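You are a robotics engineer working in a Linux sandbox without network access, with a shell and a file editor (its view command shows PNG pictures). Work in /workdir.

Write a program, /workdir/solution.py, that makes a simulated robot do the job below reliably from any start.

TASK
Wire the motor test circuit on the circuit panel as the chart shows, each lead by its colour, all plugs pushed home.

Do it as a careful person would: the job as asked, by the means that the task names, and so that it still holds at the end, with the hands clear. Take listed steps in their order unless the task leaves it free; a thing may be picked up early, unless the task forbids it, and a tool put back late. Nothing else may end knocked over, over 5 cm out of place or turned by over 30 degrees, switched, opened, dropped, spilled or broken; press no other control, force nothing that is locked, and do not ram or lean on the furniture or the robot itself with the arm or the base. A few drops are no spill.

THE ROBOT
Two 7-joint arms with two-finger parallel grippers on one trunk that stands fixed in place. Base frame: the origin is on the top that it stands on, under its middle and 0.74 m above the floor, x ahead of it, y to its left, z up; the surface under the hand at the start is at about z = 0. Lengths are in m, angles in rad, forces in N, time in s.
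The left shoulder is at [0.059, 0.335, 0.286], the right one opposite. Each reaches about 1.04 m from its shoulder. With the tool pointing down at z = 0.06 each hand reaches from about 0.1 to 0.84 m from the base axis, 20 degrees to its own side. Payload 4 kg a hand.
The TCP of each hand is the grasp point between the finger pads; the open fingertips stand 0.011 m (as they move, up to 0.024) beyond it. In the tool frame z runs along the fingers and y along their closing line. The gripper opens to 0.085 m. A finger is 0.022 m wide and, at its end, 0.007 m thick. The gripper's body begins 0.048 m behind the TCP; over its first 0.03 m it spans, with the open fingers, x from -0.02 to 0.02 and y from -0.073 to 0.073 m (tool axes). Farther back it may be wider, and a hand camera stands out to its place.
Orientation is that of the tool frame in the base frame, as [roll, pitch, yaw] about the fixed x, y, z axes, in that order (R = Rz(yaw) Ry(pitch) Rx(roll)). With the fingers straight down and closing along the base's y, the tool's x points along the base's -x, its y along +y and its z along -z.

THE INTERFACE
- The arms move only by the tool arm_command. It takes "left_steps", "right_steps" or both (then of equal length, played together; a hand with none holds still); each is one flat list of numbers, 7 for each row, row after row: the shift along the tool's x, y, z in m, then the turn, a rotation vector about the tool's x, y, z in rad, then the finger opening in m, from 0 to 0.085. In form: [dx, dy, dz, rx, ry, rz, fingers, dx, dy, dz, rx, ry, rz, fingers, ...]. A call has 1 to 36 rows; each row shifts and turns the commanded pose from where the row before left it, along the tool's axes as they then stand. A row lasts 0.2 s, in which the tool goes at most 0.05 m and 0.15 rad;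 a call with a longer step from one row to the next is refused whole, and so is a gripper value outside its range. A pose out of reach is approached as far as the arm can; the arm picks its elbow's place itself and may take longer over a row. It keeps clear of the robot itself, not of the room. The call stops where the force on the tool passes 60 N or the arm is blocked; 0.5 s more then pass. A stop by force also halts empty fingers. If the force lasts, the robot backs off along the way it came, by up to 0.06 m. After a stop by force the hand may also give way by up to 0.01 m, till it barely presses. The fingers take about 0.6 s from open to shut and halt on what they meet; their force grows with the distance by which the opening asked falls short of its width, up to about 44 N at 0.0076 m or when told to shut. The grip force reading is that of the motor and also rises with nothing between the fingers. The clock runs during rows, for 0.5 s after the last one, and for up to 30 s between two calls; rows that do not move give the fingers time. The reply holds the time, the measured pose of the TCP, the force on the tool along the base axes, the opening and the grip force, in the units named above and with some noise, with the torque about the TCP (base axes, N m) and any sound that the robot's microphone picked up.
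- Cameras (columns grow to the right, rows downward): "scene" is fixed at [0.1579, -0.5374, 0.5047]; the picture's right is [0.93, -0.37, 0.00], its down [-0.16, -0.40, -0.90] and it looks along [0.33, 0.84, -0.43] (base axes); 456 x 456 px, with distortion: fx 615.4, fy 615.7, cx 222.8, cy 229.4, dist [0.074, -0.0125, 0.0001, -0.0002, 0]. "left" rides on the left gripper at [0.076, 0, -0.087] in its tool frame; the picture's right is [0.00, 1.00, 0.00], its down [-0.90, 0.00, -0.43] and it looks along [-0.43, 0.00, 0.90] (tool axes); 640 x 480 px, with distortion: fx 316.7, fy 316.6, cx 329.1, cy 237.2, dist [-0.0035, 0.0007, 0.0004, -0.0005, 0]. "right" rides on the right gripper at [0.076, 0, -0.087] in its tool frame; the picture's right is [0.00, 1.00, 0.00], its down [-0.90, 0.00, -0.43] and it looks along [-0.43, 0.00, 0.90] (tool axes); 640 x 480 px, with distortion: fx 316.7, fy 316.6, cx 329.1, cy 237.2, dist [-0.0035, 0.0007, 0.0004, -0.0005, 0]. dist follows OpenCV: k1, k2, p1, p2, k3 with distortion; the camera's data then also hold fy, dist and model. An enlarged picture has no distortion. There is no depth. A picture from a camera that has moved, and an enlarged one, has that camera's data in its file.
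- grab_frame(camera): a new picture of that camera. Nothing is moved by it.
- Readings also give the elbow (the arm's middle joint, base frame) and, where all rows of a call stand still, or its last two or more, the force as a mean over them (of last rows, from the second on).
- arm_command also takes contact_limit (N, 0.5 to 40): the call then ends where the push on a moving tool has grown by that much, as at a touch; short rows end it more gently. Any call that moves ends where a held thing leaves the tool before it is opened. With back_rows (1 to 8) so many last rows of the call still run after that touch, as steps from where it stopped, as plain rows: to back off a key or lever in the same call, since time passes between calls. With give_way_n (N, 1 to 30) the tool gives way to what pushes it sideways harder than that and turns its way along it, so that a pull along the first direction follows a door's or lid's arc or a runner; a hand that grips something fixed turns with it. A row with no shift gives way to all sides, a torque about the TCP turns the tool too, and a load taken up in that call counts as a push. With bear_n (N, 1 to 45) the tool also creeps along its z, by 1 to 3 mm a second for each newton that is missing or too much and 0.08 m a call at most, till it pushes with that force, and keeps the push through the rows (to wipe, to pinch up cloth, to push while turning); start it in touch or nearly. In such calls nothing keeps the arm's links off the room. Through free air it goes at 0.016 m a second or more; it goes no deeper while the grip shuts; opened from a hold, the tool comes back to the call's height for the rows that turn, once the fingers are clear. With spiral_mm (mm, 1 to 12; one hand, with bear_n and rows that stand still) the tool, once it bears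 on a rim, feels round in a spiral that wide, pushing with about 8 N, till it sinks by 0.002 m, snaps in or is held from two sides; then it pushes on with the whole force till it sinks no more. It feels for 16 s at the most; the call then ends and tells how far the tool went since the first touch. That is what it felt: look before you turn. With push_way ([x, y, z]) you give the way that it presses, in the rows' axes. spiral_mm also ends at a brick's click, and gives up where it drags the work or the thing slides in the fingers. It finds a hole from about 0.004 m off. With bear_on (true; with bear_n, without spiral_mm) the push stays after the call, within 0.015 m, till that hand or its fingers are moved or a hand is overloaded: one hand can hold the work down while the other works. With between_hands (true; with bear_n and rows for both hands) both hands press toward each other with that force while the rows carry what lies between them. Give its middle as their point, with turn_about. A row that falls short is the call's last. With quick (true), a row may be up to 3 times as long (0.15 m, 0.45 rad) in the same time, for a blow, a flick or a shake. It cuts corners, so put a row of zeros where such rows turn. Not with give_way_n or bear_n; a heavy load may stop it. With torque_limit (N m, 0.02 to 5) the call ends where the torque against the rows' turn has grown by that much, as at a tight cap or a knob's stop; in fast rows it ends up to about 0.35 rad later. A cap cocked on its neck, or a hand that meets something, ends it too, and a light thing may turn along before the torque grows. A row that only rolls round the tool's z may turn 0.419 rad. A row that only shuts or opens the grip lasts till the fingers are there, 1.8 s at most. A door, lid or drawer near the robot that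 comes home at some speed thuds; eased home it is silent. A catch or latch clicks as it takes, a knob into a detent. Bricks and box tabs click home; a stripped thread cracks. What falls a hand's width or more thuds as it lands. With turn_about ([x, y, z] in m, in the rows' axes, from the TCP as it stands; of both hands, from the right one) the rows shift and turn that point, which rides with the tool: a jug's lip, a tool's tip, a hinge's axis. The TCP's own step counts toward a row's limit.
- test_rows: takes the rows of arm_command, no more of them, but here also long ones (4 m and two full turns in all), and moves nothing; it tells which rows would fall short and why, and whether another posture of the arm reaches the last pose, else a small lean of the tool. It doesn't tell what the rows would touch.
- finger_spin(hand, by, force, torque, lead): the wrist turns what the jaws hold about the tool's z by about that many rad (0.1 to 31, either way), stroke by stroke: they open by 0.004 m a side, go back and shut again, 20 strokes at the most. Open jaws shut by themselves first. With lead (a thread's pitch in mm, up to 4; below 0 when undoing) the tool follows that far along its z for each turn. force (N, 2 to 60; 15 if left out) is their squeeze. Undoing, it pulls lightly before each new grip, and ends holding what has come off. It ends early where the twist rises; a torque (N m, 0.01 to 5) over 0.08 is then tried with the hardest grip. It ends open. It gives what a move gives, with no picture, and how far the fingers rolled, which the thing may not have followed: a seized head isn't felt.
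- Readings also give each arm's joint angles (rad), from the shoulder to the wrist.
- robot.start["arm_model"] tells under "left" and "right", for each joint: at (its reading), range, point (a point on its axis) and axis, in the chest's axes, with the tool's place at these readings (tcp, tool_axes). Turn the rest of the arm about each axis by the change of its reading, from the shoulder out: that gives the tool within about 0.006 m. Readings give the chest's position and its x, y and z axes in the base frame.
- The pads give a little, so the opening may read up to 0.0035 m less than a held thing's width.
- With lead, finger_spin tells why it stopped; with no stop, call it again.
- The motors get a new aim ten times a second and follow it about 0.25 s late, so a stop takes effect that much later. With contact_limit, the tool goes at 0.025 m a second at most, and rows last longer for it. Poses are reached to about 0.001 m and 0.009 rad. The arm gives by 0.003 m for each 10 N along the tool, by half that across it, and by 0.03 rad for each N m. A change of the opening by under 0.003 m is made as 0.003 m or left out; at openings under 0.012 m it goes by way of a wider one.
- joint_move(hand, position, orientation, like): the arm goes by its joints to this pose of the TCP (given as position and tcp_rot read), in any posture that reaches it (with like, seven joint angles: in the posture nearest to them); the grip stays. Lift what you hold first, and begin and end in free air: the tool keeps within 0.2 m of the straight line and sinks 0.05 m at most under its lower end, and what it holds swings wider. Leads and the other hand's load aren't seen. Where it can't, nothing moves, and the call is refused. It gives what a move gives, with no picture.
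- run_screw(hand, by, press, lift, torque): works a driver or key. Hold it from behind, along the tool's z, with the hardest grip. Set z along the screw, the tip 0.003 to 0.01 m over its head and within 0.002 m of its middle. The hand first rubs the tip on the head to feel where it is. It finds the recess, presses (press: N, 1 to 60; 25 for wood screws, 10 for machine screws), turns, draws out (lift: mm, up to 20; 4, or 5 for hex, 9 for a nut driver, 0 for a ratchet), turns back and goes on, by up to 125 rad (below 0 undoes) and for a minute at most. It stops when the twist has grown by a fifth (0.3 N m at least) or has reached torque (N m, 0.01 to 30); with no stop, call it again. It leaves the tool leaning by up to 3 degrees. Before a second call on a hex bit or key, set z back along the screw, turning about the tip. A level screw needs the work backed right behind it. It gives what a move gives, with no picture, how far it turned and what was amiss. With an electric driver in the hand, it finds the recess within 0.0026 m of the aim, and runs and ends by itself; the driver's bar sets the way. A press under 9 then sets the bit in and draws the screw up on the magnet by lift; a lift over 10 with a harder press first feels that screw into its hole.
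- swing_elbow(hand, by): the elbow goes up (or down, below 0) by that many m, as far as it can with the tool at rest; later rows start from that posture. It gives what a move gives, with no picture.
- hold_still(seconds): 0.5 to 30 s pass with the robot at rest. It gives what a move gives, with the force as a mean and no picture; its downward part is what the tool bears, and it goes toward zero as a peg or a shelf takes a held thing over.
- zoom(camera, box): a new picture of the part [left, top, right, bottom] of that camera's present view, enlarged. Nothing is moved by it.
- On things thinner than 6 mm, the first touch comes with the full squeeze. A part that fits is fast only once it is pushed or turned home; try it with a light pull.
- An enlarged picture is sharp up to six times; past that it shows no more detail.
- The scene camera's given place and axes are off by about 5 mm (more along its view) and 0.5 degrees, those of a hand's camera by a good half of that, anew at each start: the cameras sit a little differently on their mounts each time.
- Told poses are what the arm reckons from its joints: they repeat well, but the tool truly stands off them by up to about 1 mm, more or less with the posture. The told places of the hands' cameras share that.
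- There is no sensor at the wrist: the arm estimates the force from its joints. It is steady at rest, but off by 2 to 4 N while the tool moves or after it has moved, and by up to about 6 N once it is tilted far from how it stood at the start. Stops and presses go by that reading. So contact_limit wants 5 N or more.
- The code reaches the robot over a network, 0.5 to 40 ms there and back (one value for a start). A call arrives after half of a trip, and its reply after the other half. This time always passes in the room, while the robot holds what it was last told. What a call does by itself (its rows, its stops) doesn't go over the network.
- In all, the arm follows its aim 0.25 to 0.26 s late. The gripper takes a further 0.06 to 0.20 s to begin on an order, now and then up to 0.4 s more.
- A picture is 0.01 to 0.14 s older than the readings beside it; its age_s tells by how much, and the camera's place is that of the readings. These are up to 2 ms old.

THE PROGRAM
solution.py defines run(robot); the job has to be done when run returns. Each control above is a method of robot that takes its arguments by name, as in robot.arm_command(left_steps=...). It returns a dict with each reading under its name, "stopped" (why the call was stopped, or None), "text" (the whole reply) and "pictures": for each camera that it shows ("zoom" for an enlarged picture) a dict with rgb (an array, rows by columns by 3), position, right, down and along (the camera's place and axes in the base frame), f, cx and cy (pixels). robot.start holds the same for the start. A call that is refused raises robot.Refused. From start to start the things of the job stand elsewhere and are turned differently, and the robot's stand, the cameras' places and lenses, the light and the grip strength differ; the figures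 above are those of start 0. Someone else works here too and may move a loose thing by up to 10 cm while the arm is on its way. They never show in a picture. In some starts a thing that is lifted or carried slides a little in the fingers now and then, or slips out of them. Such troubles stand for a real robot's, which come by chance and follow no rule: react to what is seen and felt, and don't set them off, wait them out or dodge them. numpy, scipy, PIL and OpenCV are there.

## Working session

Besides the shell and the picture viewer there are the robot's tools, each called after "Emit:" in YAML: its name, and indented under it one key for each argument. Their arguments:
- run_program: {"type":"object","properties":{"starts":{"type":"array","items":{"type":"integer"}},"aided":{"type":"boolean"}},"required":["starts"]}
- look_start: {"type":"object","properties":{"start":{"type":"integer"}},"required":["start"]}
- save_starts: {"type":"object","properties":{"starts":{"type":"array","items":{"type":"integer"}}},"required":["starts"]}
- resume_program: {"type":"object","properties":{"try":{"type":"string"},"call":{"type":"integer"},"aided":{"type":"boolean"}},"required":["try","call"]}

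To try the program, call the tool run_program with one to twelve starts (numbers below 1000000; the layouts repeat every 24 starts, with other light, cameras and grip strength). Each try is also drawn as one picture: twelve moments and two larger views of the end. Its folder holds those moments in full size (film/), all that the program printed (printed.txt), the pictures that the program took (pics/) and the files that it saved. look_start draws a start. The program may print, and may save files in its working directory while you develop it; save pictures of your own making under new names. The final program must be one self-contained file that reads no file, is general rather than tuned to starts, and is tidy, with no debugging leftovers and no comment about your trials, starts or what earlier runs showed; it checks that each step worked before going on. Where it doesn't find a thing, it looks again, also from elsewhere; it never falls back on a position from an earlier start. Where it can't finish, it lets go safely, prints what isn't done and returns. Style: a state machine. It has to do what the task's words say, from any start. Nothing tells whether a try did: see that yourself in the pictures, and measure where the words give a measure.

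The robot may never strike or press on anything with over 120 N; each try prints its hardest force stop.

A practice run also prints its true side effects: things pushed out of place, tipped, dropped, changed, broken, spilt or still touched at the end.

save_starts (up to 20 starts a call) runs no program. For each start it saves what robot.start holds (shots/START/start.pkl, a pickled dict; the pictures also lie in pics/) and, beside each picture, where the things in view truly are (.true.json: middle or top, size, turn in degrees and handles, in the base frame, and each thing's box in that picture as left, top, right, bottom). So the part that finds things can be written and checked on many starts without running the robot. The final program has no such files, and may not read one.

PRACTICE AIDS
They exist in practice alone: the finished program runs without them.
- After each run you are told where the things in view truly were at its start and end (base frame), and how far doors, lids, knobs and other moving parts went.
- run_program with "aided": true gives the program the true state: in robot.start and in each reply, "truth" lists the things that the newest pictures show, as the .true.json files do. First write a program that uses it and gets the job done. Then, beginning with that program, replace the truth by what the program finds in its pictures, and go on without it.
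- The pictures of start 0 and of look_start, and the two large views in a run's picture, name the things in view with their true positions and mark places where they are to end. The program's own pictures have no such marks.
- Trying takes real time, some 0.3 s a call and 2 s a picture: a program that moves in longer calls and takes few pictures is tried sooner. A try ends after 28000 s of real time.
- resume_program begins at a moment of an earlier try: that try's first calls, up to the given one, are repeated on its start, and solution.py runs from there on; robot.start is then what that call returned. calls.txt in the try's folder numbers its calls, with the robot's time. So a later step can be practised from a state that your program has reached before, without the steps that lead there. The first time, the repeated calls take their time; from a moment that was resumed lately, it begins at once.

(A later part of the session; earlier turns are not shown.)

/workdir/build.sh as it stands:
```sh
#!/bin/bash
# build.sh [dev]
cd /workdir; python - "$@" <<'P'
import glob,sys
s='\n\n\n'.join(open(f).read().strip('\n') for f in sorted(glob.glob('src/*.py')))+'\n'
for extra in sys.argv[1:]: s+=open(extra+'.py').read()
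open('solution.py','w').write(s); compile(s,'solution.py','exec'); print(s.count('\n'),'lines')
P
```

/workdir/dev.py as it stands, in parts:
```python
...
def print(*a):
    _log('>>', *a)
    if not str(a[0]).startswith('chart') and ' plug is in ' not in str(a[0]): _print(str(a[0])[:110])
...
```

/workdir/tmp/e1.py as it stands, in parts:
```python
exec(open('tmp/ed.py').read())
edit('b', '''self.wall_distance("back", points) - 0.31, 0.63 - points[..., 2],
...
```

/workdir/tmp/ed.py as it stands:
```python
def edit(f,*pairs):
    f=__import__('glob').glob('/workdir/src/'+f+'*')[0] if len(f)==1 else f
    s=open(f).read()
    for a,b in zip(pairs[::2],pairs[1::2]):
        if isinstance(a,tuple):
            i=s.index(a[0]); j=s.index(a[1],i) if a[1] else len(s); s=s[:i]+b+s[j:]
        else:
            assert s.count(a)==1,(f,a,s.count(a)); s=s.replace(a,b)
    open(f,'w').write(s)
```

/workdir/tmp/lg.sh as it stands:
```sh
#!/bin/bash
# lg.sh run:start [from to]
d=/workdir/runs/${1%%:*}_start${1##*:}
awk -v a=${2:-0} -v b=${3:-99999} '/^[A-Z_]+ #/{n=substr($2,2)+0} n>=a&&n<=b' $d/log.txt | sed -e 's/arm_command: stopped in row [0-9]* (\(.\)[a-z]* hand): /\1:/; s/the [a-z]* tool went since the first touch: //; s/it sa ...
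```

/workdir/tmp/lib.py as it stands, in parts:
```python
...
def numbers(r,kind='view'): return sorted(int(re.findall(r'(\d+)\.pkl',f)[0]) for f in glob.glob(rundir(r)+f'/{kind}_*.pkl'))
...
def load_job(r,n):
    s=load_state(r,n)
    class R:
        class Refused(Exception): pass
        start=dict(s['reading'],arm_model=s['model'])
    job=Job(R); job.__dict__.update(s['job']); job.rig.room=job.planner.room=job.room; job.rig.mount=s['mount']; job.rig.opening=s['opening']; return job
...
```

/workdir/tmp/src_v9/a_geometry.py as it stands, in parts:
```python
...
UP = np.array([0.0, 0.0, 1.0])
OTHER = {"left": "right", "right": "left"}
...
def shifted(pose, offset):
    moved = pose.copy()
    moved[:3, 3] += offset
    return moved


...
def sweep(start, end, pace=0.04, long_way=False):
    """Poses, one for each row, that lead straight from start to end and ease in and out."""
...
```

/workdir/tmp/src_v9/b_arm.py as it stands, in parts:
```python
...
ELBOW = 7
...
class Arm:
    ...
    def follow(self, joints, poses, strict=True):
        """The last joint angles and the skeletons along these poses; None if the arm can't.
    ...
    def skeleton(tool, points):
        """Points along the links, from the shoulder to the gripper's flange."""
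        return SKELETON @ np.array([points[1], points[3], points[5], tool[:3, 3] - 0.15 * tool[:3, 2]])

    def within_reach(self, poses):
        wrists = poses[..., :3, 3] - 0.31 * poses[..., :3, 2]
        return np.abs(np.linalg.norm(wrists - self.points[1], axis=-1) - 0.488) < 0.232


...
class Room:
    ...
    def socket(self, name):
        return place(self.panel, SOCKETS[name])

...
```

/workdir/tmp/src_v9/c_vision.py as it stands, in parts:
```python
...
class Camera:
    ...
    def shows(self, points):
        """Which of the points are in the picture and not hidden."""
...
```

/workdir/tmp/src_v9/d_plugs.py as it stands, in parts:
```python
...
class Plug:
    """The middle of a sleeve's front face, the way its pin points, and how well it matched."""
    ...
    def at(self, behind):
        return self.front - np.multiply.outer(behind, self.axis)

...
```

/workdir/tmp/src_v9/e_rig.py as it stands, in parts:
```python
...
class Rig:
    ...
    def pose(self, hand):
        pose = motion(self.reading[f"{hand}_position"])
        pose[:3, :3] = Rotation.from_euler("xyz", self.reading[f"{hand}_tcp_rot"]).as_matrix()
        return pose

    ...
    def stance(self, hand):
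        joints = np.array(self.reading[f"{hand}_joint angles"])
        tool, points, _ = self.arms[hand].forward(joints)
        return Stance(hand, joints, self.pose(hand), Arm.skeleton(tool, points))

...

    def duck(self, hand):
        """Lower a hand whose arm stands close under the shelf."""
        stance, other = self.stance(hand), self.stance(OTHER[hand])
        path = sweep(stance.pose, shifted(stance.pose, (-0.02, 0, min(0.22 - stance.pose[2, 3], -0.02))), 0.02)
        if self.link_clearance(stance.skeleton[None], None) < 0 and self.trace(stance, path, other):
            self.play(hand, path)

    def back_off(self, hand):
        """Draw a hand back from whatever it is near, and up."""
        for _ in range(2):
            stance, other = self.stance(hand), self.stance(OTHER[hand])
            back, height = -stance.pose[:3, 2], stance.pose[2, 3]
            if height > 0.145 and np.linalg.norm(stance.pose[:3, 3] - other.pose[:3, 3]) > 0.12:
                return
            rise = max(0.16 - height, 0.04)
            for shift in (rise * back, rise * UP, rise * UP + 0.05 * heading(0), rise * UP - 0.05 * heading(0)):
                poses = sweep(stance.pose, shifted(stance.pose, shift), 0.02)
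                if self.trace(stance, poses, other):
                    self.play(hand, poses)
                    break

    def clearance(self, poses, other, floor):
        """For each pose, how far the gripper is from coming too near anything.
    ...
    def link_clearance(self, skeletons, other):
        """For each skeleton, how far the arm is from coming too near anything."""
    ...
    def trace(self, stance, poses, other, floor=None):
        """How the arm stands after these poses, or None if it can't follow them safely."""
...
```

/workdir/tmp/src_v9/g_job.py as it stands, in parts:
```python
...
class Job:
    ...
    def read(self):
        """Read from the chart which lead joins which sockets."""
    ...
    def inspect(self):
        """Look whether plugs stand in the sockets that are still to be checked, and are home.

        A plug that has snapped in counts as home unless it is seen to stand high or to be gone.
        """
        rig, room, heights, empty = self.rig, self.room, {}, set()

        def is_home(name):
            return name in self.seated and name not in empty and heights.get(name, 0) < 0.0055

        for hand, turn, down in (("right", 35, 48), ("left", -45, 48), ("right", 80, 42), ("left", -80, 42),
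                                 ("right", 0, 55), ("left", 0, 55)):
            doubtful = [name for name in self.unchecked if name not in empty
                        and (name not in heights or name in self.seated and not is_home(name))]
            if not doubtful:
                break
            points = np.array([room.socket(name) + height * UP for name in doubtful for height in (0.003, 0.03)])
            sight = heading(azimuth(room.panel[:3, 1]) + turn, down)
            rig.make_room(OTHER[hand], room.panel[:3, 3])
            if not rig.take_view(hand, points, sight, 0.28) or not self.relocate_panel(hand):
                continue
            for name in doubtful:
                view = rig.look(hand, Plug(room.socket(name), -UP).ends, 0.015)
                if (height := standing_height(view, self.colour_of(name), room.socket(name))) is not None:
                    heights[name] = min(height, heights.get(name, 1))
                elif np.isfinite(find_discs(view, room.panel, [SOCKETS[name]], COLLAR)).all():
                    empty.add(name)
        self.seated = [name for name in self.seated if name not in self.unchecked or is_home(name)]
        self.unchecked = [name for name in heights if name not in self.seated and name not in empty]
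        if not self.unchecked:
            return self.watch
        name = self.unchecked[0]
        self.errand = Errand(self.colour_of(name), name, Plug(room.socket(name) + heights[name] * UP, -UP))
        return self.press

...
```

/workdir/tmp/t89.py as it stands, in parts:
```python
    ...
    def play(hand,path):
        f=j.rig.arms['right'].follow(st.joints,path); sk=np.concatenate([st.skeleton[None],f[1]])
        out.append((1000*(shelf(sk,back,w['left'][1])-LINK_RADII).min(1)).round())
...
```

View /workdir/tmp/a.png

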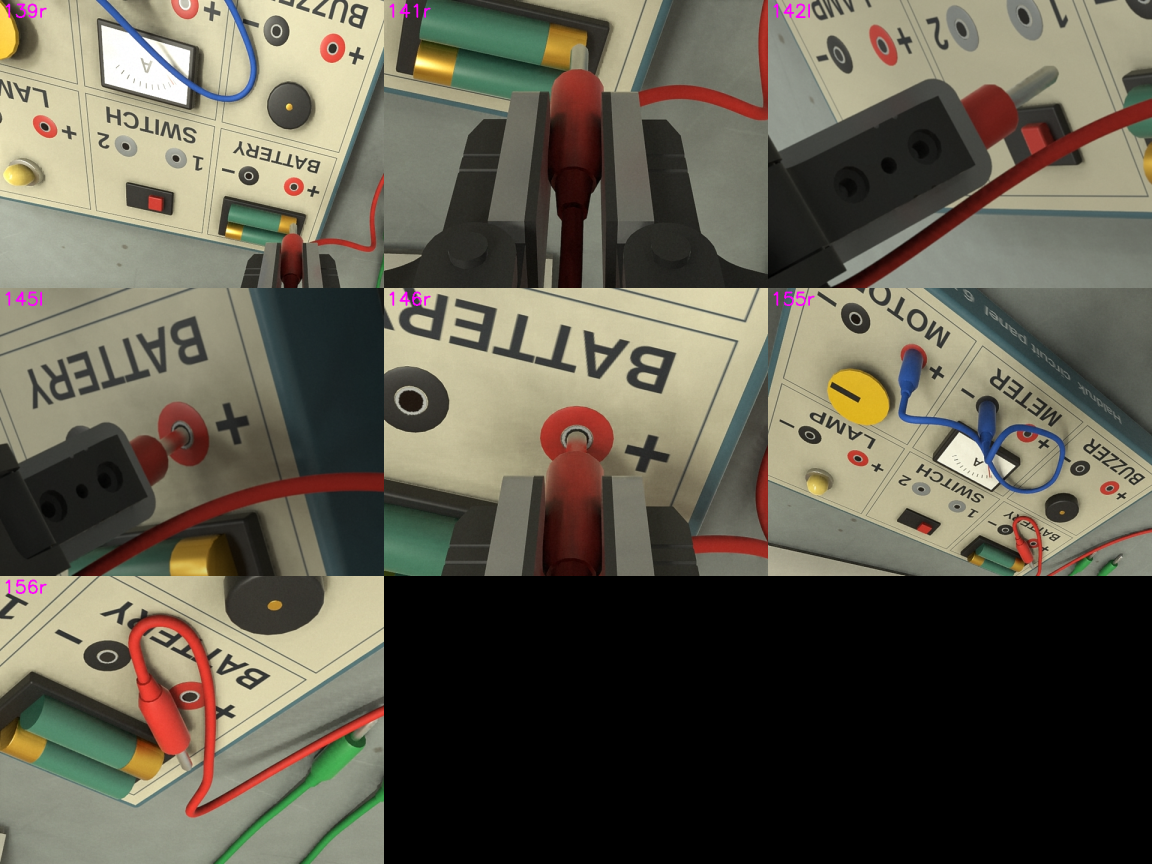

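```bash
cd /workdir; export OMP_NUM_THREADS=1 OPENBLAS_NUM_THREADS=1; python - <<'P'
exec(open('tmp/ed.py').read())
edit('g','''        A plug that has snapped in counts as home unless it is seen to stand high or to be gone.
        """
        rig, room, heights, empty = self.rig, self.room, {}, set()

        def is_home(name):
            return name in self.seated and name not in empty and heights.get(name, 0) < 0.0055
''','''        A plug that has snapped in counts as home unless it is seen to stand high, its socket is
        seen to be empty, or four views and more show nothing of it.
        """
        rig, room, heights, empty, missed = self.rig, self.room, {}, set(), []

        def is_home(name):
            height = heights.get(name, np.inf if missed.count(name) > 3 else 0)
            return name in self.seated and name not in empty and height < 0.0055
''','''                    empty.add(name)
''','''                    empty.add(name)
                elif view.shows(Plug(room.socket(name), -UP).at(np.array([0.005, 0.02]))).all():
                    missed.append(name)
''')
P
grep -h "stands" runs/03[1-8]_*/log.txt | awk '{print ($3=="None")}' | sort | uniq -c
for d in runs/03[1-8]_*; do awk -v d=$d '/^INSPECT/{printf "\n%s %s:", d, $2} /stands/{printf " %s%s", substr($2,1,1), ($3=="None"?"-":$3)}' $d/log.txt; done | cut -c6-200 | awk 'NF>11' | tail -30; cat tmp/t89.py
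```

```text
    323 0
     24 1
031_start71 #479: b- b- y- y- r2.0 r0.5 g0.0 g- b1.5 b3.0 y0.5 y2.0 g5.5 g1.0
032_start34 #508: y3.5 y4.0 b6.0 b9.5 r2.0 r1.5 g1.0 g- b2.5 b7.0 g1.0 b-0.5
032_start82 #362: r3.5 r2.5 b13.5 b- y2.0 y0.0 g1.5 g0.0 b1.5 b- b-0.5
032_start95 #460: b1.0 b- y1.0 y2.5 r0.0 r1.5 g1.0 g7.5 b2.0 g1.0
038_start154 #414: b- b- r-1.5 r1.5 y1.0 y- g1.0 g9.5 b1.5 b3.5 y2.5 g2.0
038_start155 #541: b2.0 b-1.0 r- r1.5 y1.5 y1.0 g1.5 g2.5 r- r- r- r- r-
exec(open('/workdir/tmp/lib.py').read())
def shelf(p,back,left):
    lo=np.array([back-0.33,left-1.235,0.662]); hi=np.array([back,left-0.552,0.677])
    return np.linalg.norm(np.maximum(np.maximum(lo-p,p-hi),0),axis=-1)
for d in sorted(glob.glob('/workdir/runs/03[1248]_start*')):
    r=os.path.basename(d).replace('_start',':'); S=numbers(r,'state'); j=load_job(r,S[1]); w=j.room.walls
    if len(w)<2: continue
    back=0.66 if w['back'][1]<0.69 else 0.71
    st=j.rig.stance('right'); out=[]
    def play(hand,path):
        f=j.rig.arms['right'].follow(st.joints,path); sk=np.concatenate([st.skeleton[None],f[1]])
        out.append((1000*(shelf(sk,back,w['left'][1])-LINK_RADII).min(1)).round())
    j.rig.play=play; j.rig.duck('right')
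    print(r,st.pose[:3,3].round(2),'%.0f'%(1000*j.rig.link_clearance(st.skeleton[None],None)[0]),out)awk: fatal: cannot open file `runs/033_start95/log.txt' for reading: No such file or directory
awk: fatal: cannot open file `runs/035_start127/log.txt' for reading: No such file or directory
```

```bash
cd /workdir; cat src/b_arm.py | sed -n 1,204p; grep -n "class Room" -A70 src/c_vision.py src/a_geometry.py src/d_plugs.py | cut -d- -f3- | head -90
```

```text
# ---------------------------------------------------------------- the robot's body and the room

CAMERA = frame((0.0756, 0, -0.0865), (-0.4304, 0, 0.9026), np.array([0.0, 1.0, 0.0]))
FINGER_BOXES = 4


def gripper_boxes(opening):
    """The gripper in tool axes; the first boxes are the fingers."""
    half, spread = opening / 2 / MM, 0.13 * (opening / MM - 11)
    boxes = [((-x, min(side * (half + inner), side * (half + outer)), back),
              (x, max(side * (half + inner), side * (half + outer)), front))
             for x, inner, outer, back, front in
             ((11, 0, 7, -13.5, 24), (8, 7, 14, -13.5, 18), (14, 0, 30, -35, -13.5))
             for side in (-1, 1)]
    boxes += [((-17, -53 - spread, -50), (17, 53 + spread, -35)),
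              ((-17, -63 - spread, -75), (17, 63 + spread, -50)),
              ((-20, -43, -100), (20, 43, -48)), ((-38, -38, -170), (38, 38, -100)),
              ((-53, -17, -118), (-30, 17, -82)), ((61, -14, -114), (97, 14, -82)),
              ((30, -45, -163), (76, 45, -133))]
    return np.array(boxes) * MM


NARROW = 0.021
HAND_BOXES = gripper_boxes(NARROW)
FINGER_POINTS = box_points(HAND_BOXES[:FINGER_BOXES], 0.011)
HAND_POINTS = box_points(HAND_BOXES[FINGER_BOXES:], 0.045)
# How far each of these points has to stay from the table and the panel.
MARGINS = np.r_[np.full(len(FINGER_POINTS), 0.0005), np.where(HAND_POINTS[:, 2] > -0.02, 0.002, 0.008)]
# The arm's thickness at the points of its skeleton; the elbow and the wrist stand out.
LINK_RADII = MM * np.array([50, 47, 47, 47, 47, 47, 55, 75, 55, 47, 47, 47, 50, 62, 50, 42, 42, 42])
ELBOW = 7
KNOTS = [0, ELBOW, 13, 17]
SKELETON = np.column_stack([np.interp(np.arange(18), KNOTS, knot) for knot in np.eye(4)])


class Arm:
    """The kinematics of one arm."""

    def __init__(self, model, chest):
        self.at = np.array(model["at"])
        self.low, self.high = np.array(model["range"]).T
        self.points = place(chest, model["point"])
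        self.axes = unit(np.array(model["axis"]) @ chest[:3, :3].T)
        x, _, z = np.array(model["tool_axes"])
        self.tool = chest @ frame(model["tcp"], z, x)
        self.skew = np.cross(self.axes[:, None], -np.eye(3))
        self.skew_twice = self.skew @ self.skew

    def forward(self, joints):
        """The tool's pose, and a point on each joint's axis and that axis."""
        change = (joints - self.at)[:, None, None]
        links = np.tile(np.eye(4), (8, 1, 1))
        links[1:, :3, :3] += np.sin(change) * self.skew + (1 - np.cos(change)) * self.skew_twice
        links[1:, :3, 3] = self.points - (links[1:, :3, :3] @ self.points[..., None])[..., 0]
        for index in range(2, 8):
            links[index] = links[index - 1] @ links[index]
        turns = links[:7, :3, :3]
        points = (turns @ self.points[..., None])[..., 0] + links[:7, :3, 3]
        return links[7] @ self.tool, points, (turns @ self.axes[..., None])[..., 0]

    @staticmethod
    def jacobian(tool, points, axes):
        arms = tool[:3, 3] - points
        sway = axes[:, [1, 2, 0]] * arms[:, [2, 0, 1]] - axes[:, [2, 0, 1]] * arms[:, [1, 2, 0]]
        return np.hstack([sway, axes]).T

    def follow(self, joints, poses, strict=True):
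        """The last joint angles and the skeletons along these poses; None if the arm can't.

        Unless strict, only the last pose has to be reached.
        """
        skeletons = []
        tool, points, axes = self.forward(joints)
        margin = min(0.07, (joints - self.low).min() - 0.01, (self.high - joints).min() - 0.01)
        for pose in poses:
            before = joints
            for _ in range(2 + (pose is poses[-1])):
                error = np.concatenate([pose[:3, 3] - tool[:3, 3],
                                        cv2.Rodrigues(pose[:3, :3] @ tool[:3, :3].T)[0].ravel()])
                jacobian = self.jacobian(tool, points, axes)
                joints = joints + jacobian.T @ np.linalg.solve(jacobian @ jacobian.T + 1e-5 * np.eye(6), error)
                tool, points, axes = self.forward(joints)
            if (strict or pose is poses[-1]) and (
                    np.linalg.norm(pose[:3, 3] - tool[:3, 3]) > MM or joints[3] < 0.3
                    or strict and np.abs(joints - before).max() > 0.6
                    or (joints < self.low + margin).any() or (joints > self.high - margin).any()):
                return None
            skeletons.append(self.skeleton(tool, points))
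        return joints, np.array(skeletons)

    def swing(self, joints):
        """The skeletons while the elbow goes up as far as it can with the tool at rest."""
        rest, skeletons = self.forward(joints)[0], []
        for _ in range(40):
            tool, points, axes = self.forward(joints)
            idle = np.linalg.svd(self.jacobian(tool, points, axes))[2][-1]
            rise = np.cross(axes[:3], points[3] - points[:3])[:, 2] @ idle[:3]
            if abs(rise) < 0.012 or not (followed := self.follow(joints + 0.08 * np.sign(rise) * idle, [rest])):
                break
            joints = followed[0]
            if (joints < self.low + 0.1).any() or (joints > self.high - 0.1).any():
                break
            skeletons.append(followed[1][0])
        return np.array(skeletons)

    def unrolled(self, pose):
        """The joint angles that hold the tool at a pose with no link rolled round, or None."""
        wrist = pose[:3, 3] - 0.31 * pose[:3, 2]
        seed = np.array([np.radians(azimuth(wrist - self.points[1])), 0.3, 0, 1.8, 0, 1, 0])
        followed = self.follow(seed, sweep(self.forward(seed)[0], pose), strict=False)
        return followed[0] if followed and self.roll(followed[0]) < 0.9 else None

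    @staticmethod
    def is_flipped(joints):
        """Whether the forearm is rolled round so far that the wrist has little range left."""
        return abs(joints[4]) > (1.6 if joints[5] < 0.1 else 2.45)

    @classmethod
    def roll(cls, joints):
        """How far the upper arm is rolled round or laid back, or the forearm flipped; over 1 it hampers the arm."""
        return max(abs(joints[2]), -1.5 * joints[1], 2 * cls.is_flipped(joints))

    @staticmethod
    def skeleton(tool, points):
        """Points along the links, from the shoulder to the gripper's flange."""
        return SKELETON @ np.array([points[1], points[3], points[5], tool[:3, 3] - 0.15 * tool[:3, 2]])

    def within_reach(self, poses):
        wrists = poses[..., :3, 3] - 0.31 * poses[..., :3, 2]
        return np.abs(np.linalg.norm(wrists - self.points[1], axis=-1) - 0.488) < 0.232


@dataclass
class Stance:
    """How an arm stands."""
    hand: str
    joints: np.ndarray
    pose: np.ndarray
    skeleton: np.ndarray

    def screens(self):
        """The arm's links as boxes that hide things from a camera."""
        knots = self.skeleton[KNOTS]
        return [(frame(a, b - a, UP), np.array([[[-0.045, -0.045, 0], [0.045, 0.045, np.linalg.norm(b - a)]]]))
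                for a, b in zip(knots, knots[1:])]


PANEL_BOX = np.array([[[*-PANEL_HALF, -0.1], [*PANEL_HALF, FACE]]])
# The parts on the panel as middle, half size and height; three boxes stand for the round motor.
PART_BOXES = np.array([[(x - a, y - b, 0), (x + a, y + b, FACE + height)] for x, y, a, b, height in MM * np.array(
    [(-86, 68, 31, 17, 15), (0, 68, 16, 10, 10), (86, 68, 9, 9, 16), (-86, -24, 13, 13, 8.5), (0, -24, 27, 18, 6),
     (86, -24, 17, 9, 11.5), (86, -24, 9, 17, 11.5), (86, -24, 13.5, 13.5, 11.5)])])
CHART_FACE = motion(turn=(CHART_SLOPE, 0, 0))
PANEL_FACE = motion(FACE * UP)


@dataclass
class Room:
    """What is known of the things that the robot has to keep clear of."""
    panel: np.ndarray = None
    chart: np.ndarray = None
    labels: list = None
    walls: dict = field(default_factory=dict)

    def socket(self, name):
        return place(self.panel, SOCKETS[name])

    def screens(self):
        """The panel and the chart as boxes that hide things from a camera."""
        boxes = ((self.panel, np.eye(4), PANEL_BOX - 0.002 * UP),
                 (self.chart, CHART_FACE, np.array([[[-0.21, 0, -0.01], [0.21, CHART_LENGTH, -0.002]]])))
        return [(pose @ face, box) for pose, face, box in boxes if pose is not None]

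    def wall_distance(self, name, points):
        normal, offset = self.walls[name]
        return offset - points @ normal

    def ground_distance(self, points):
        """Distance to the table and the panel."""
        distance = points[..., 2]
        if self.panel is not None and distance.min() < 0.14:
            local = place(inverse(self.panel), points)
            distance = np.minimum(distance, box_distance(local, PANEL_BOX))
            distance = np.minimum(distance, box_distance(local, PART_BOXES) - 0.0015)
        return distance

    def chart_distance(self, points):
        local = place(inverse(self.chart @ CHART_FACE), points)
        above = points[..., 2] - CHART_LENGTH * np.sin(CHART_SLOPE)
        return np.max([local[..., 2], np.abs(local[..., 0]) - CHART_WIDTH / 2, above], axis=0)

    def side_distance(self, points):
        """Distance to the robot's mast, the chart, the walls and the shelf on the back wall."""
        distances = [segment_distance(points, np.zeros(3), np.array([-0.13, 0, 1.0])) - 0.06]
        distances += [self.wall_distance(name, points) for name in self.walls]
        if self.chart is not None:
            distances.append(self.chart_distance(points))
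        if len(self.walls) == 2:
            beyond = np.array([self.wall_distance("back", points) - 0.33, 0.655 - points[..., 2],
                               0.54 - self.wall_distance("left", points)])
            distances.append(np.linalg.norm(np.maximum(beyond, 0), axis=0) + np.minimum(beyond.max(0), 0))
        return np.min(distances, axis=0)
```

```bash
cd /workdir; export OMP_NUM_THREADS=1 OPENBLAS_NUM_THREADS=1; cat > tmp/t90.py <<'P'
exec(open('/workdir/tmp/lib.py').read())
for r in ['031:71','032:34','038:159','038:164']:
    S=numbers(r,'state'); j=load_job(r,S[1]); rig=j.rig
    st=rig.stance('right'); other=rig.stance('left'); arm=rig.arms['right']
    print(r,S[:3],st.pose[:3,3].round(3),st.joints.round(2),st.skeleton[ELBOW].round(3),j.room.walls['back'][1],j.room.walls['left'][1], 'chart',j.room.chart is not None)
    for sh in [(-0.02,0,-0.04),(0,0,-0.04),(-0.04,0,-0.04),(-0.06,0,-0.06),(-0.08,0,-0.04),(-0.06,0.03,-0.04),(0,0.04,-0.04)]:
        path=sweep(st.pose,shifted(st.pose,sh),0.02)
        f=arm.follow(st.joints,path)
        print('  ',sh,arm.within_reach(np.array(path)).all(),(1000*rig.clearance([st.pose,*path],other,None)).round(),f and (1000*rig.link_clearance(np.concatenate([st.skeleton[None],f[1]]),other)).round())
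P
python tmp/t90.py; W=250 tmp/lg.sh 038:159 0 30;  W=250 tmp/lg.sh 038:164 0 30
```

```text
031:71 [0, 4, 18] [0.376 0.016 0.282] [ 0.81  0.4  -0.03  1.43  0.01  1.31  2.31] [ 0.177 -0.215  0.673] 0.6280000000000001 0.43751804592876975 chart True
   (-0.02, 0, -0.04) True [140. 138. 135. 132. 131.] [-35. -31. -24. -16. -12.]
   (0, 0, -0.04) True [140. 140. 140. 140. 139.] [-35. -33. -27. -21. -18.]
   (-0.04, 0, -0.04) True [140. 136. 130. 126. 124.] [-35. -30. -19.  -9.  -3.]
   (-0.06, 0, -0.06) True [140. 136. 131. 127. 124. 124. 125.] [-35. -30. -21. -11.  -2.   8.  12.]
   (-0.08, 0, -0.04) True [140. 136. 129. 123. 120. 119. 120.] [-35. -30. -19.  -8.   3.  14.  20.]
   (-0.06, 0.03, -0.04) True [140. 132. 119. 106.  95.  91.] [-35. -30. -19.  -8.   4.  10.]
   (0, 0.04, -0.04) True [140. 134. 123. 108. 100.] [-35. -32. -22. -12. -11.]
032:34 [0, 6, 20] [ 0.458 -0.043  0.256] [ 0.68  0.47  0.09  1.41 -0.04  1.26  2.56] [ 0.212 -0.215  0.661] 0.6550000000000001 0.4440204691405031 chart True
   (-0.02, 0, -0.04) True [84. 84. 84. 83. 83.] [-27. -24. -19. -14. -12.]
   (0, 0, -0.04) True [84. 81. 75. 69. 65.] [-27. -26. -23. -19. -17.]
   (-0.04, 0, -0.04) True [ 84.  87.  92.  98. 101.] [-27. -23. -17. -10.  -6.]
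   (-0.06, 0, -0.06) True [ 84.  87.  92.  97. 102. 106. 109.] [-27. -23. -18. -12.  -5.   3.   7.]
   (-0.08, 0, -0.04) True [ 84.  89. 100. 110. 120. 131. 136.] [-27. -24. -22. -16.  -8.   1.   6.]
   (-0.06, 0.03, -0.04) True [ 84.  88.  97. 105. 114. 118.] [-27. -23. -19. -12.  -5.  -0.]
   (0, 0.04, -0.04) True [84. 81. 74. 68. 65.] [-27. -26. -22. -16. -12.]
038:159 [0, 4, 9] [0.37  0.068 0.309] [ 0.4   0.67 -1.03  1.2   0.56  1.56  1.81] [ 0.299 -0.238  0.62 ] 0.7210000000000002 0.6942795308594972 chart False
   (-0.02, 0, -0.04) True [162. 168. 182. 195. 202.] [-40. -33. -18.  -3.   2.]
   (0, 0, -0.04) True [162. 172. 192. 202.] [-40. -31. -13.  -3.]
   (-0.04, 0, -0.04) True [162. 168. 182. 196. 203.] [-40. -31. -13.   6.   8.]
   (-0.06, 0, -0.06) True [162. 168. 180. 192. 205. 193. 186.] [-40. -32. -15.   1.   8.   9.  10.]
   (-0.08, 0, -0.04) True [162. 166. 174. 183. 193. 177. 169.] [-40. -33. -16.   1.  15.  19.  21.]
   (-0.06, 0.03, -0.04) True [162. 167. 177. 188. 176. 170.] [-40. -32. -15.   2.  11.  12.]
   (0, 0.04, -0.04) True [162. 168. 182. 195. 202.] [-40. -34. -22.  -9.  -3.]
038:164 [0, 4, 17] [0.374 0.033 0.232] [ 0.86  0.47  0.01  1.49 -0.    1.18  2.29] [ 0.188 -0.189  0.661] 0.6730000000000002 0.6870935400852526 chart True
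   (-0.02, 0, -0.04) True [151. 151. 150. 150. 150.] [13. 18. 26. 34. 38.]
   (0, 0, -0.04) True [151. 148. 142. 135. 132.] [13. 17. 22. 27. 30.]
   (-0.04, 0, -0.04) True [151. 154. 159. 165. 167.] [13. 19. 31. 42. 47.]
   (-0.06, 0, -0.06) True [151. 154. 158. 163. 165. 153. 147.] [13. 18. 29. 39. 49. 58. 63.]
   (-0.08, 0, -0.04) True [151. 156. 167. 177. 179. 166. 158.] [13. 18. 28. 39. 50. 62. 68.]
   (-0.06, 0.03, -0.04) True [151. 155. 164. 172. 172. 167.] [13. 18. 30. 41. 53. 58.]
   (0, 0.04, -0.04) True [151. 148. 141. 135. 132.] [13. 18. 23. 30. 33.]

SURVEY#0
SEEK_CHART#4 | joints [-0.223, 0.452, 0.572, 1.363, -0.243, 1.395, -2.349] [0.401, 0.621, -1.025, 1.243, 0.585, 1.529, 1.784] [0.241, 0.378, 0.663] [0.2849, -0.244, 0.6312] | #5 r:the arm was blocked; the comm [] | GAVE UP right | no view right
CALIBRATE#9 | cal rms 0.038 [12, 12, 11, 12, 12, 12]
READ#24
WATCH#26 | yellow SWITCH 1 [0.248 0.358 0.006] az 155 el 0 m 0.56 ('left', -1, 20, 0, 0, 0.007) True


SURVEY#0
CALIBRATE#4 | cal rms 0.038 [11, 12, 12, 11, 11, 11]
READ#17
WATCH#19 | red BATTERY + [0.206 0.457 0.006] az 155 el 0 m 0.55 ('left', 1, 20, 0, 10, 0.007) True
APPROACH#26 | [0.205 0.458 0.006] az 155 el 0 m 0.50 err [ 0.5 -0.2 -0.5]
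```

```bash
cd /workdir; export OMP_NUM_THREADS=1 OPENBLAS_NUM_THREADS=1; python - <<'P'
exec(open('tmp/ed.py').read())
edit('e',('    def duck(self, hand):','    def back_off'),'''    def duck(self, hand):
        """Lower a hand whose arm stands close under the shelf, and draw it in."""
        stance, other = self.stance(hand), self.stance(OTHER[hand])
        if self.link_clearance(stance.skeleton[None], None) < 0:
            for back in (0.08, 0.05, 0.11):
                path = sweep(stance.pose, shifted(stance.pose, (-back, 0, min(0.21 - stance.pose[2, 3], -0.02))), 0.02)
                if self.trace(stance, path, other):
                    self.play(hand, path)
                    return

''')
P
./build.sh dev; python tmp/t89.py; awk 'length>120' src/*.py
```

```text
2682 lines
031:30 [0.3  0.05 0.23] 41 []
031:32 [ 0.37 -0.06  0.23] 26 []
031:45 [0.38 0.01 0.23] 7 []
031:52 [ 0.37 -0.04  0.26] -20 [array([10., 16., 28., 41., 54., 67., 74.])]
031:58 [0.38 0.02 0.32] -20 [array([11., 14., 22., 32., 43., 55., 65., 75., 80.])]
031:59 [0.38 0.01 0.33] -30 [array([ 2.,  6., 13., 22., 32., 42., 53., 64., 73., 77.])]
031:61 [0.38 0.01 0.23] 8 []
031:71 [0.38 0.02 0.28] -35 [array([16., 21., 31., 42., 52., 62., 72., 77.])]
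032:34 [ 0.46 -0.04  0.26] -27 [array([ 1.,  3.,  7., 14., 22., 31., 36.])]
032:41 [0.37 0.05 0.26] -13 [array([16., 21., 32., 45., 57., 71., 77.])]
032:46 [0.38 0.01 0.23] 29 []
032:53 [ 0.38 -0.01  0.35] -26 [array([ 2.,  3.,  9., 17., 26., 36., 46., 57., 68., 79., 85.])]
032:69 [0.38 0.   0.23] 6 []
032:76 [ 0.37 -0.05  0.29] -26 [array([-1.,  5., 18., 31., 44., 57., 70., 77.])]
032:82 [ 0.38 -0.    0.31] -26 [array([-4.,  1., 12., 23., 35., 48., 60., 72., 79.])]
032:95 [ 0.37 -0.03  0.31] -28 [array([-1.,  5., 16., 29., 41., 53., 65., 77., 84.])]
034:120 [0.3  0.04 0.23] 54 []
034:121 [0.38 0.01 0.23] -2 [array([27., 31., 40., 49., 58., 68., 73.])]
034:122 [0.31 0.09 0.23] 53 []
034:123 [0.37 0.05 0.3 ] -31 [array([ -4.,   4.,  21.,  39.,  58.,  76.,  95., 105.])]
034:127 [0.37 0.04 0.27] -2 [array([ 24.,  30.,  45.,  61.,  78.,  95., 104.])]
034:129 [0.37 0.05 0.28] -12 [array([ 14.,  20.,  34.,  49.,  64.,  80.,  97., 105.])]
034:132 [ 0.37 -0.07  0.23] 27 []
034:134 [0.3  0.13 0.26] 33 []
034:135 [ 0.38 -0.08  0.23] 28 []
034:136 [0.37 0.04 0.26] -10 [array([17., 22., 33., 44., 57., 69., 76.])]
034:138 [0.3  0.06 0.28] 24 []
034:139 [0.3  0.03 0.23] 60 []
038:146 [0.45 0.09 0.3 ] -34 [array([-7.,  1., 16., 30., 42., 55., 68., 75.])]
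038:148 [ 0.38 -0.02  0.27] -17 [array([11., 16., 29., 42., 55., 69., 75.])]
038:149 [ 0.38 -0.01  0.28] -26 [array([ 4., 10., 21., 33., 45., 57., 69., 76.])]
038:151 [0.38 0.02 0.26] 7 []
038:154 [ 0.37 -0.03  0.28] -28 [array([-1.,  5., 17., 30., 42., 55., 67., 73.])]
038:155 [0.38 0.02 0.33] -27 [array([ 5.,  7., 14., 23., 32., 43., 54., 63., 72., 76.])]
038:156 [0.37 0.03 0.23] 30 []
038:158 [0.38 0.03 0.26] 1 []
038:159 [0.37 0.07 0.31] -40 [array([-18.,  -9.,   8.,  18.,  18.,  19.,  20.,  20.,  21.])]
038:164 [0.37 0.03 0.23] 13 []
038:165 [0.37 0.04 0.23] 5 []
038:167 [ 0.38 -0.02  0.33] -31 [array([-1.,  3., 12., 22., 33., 44., 56., 67., 79., 85.])]
```

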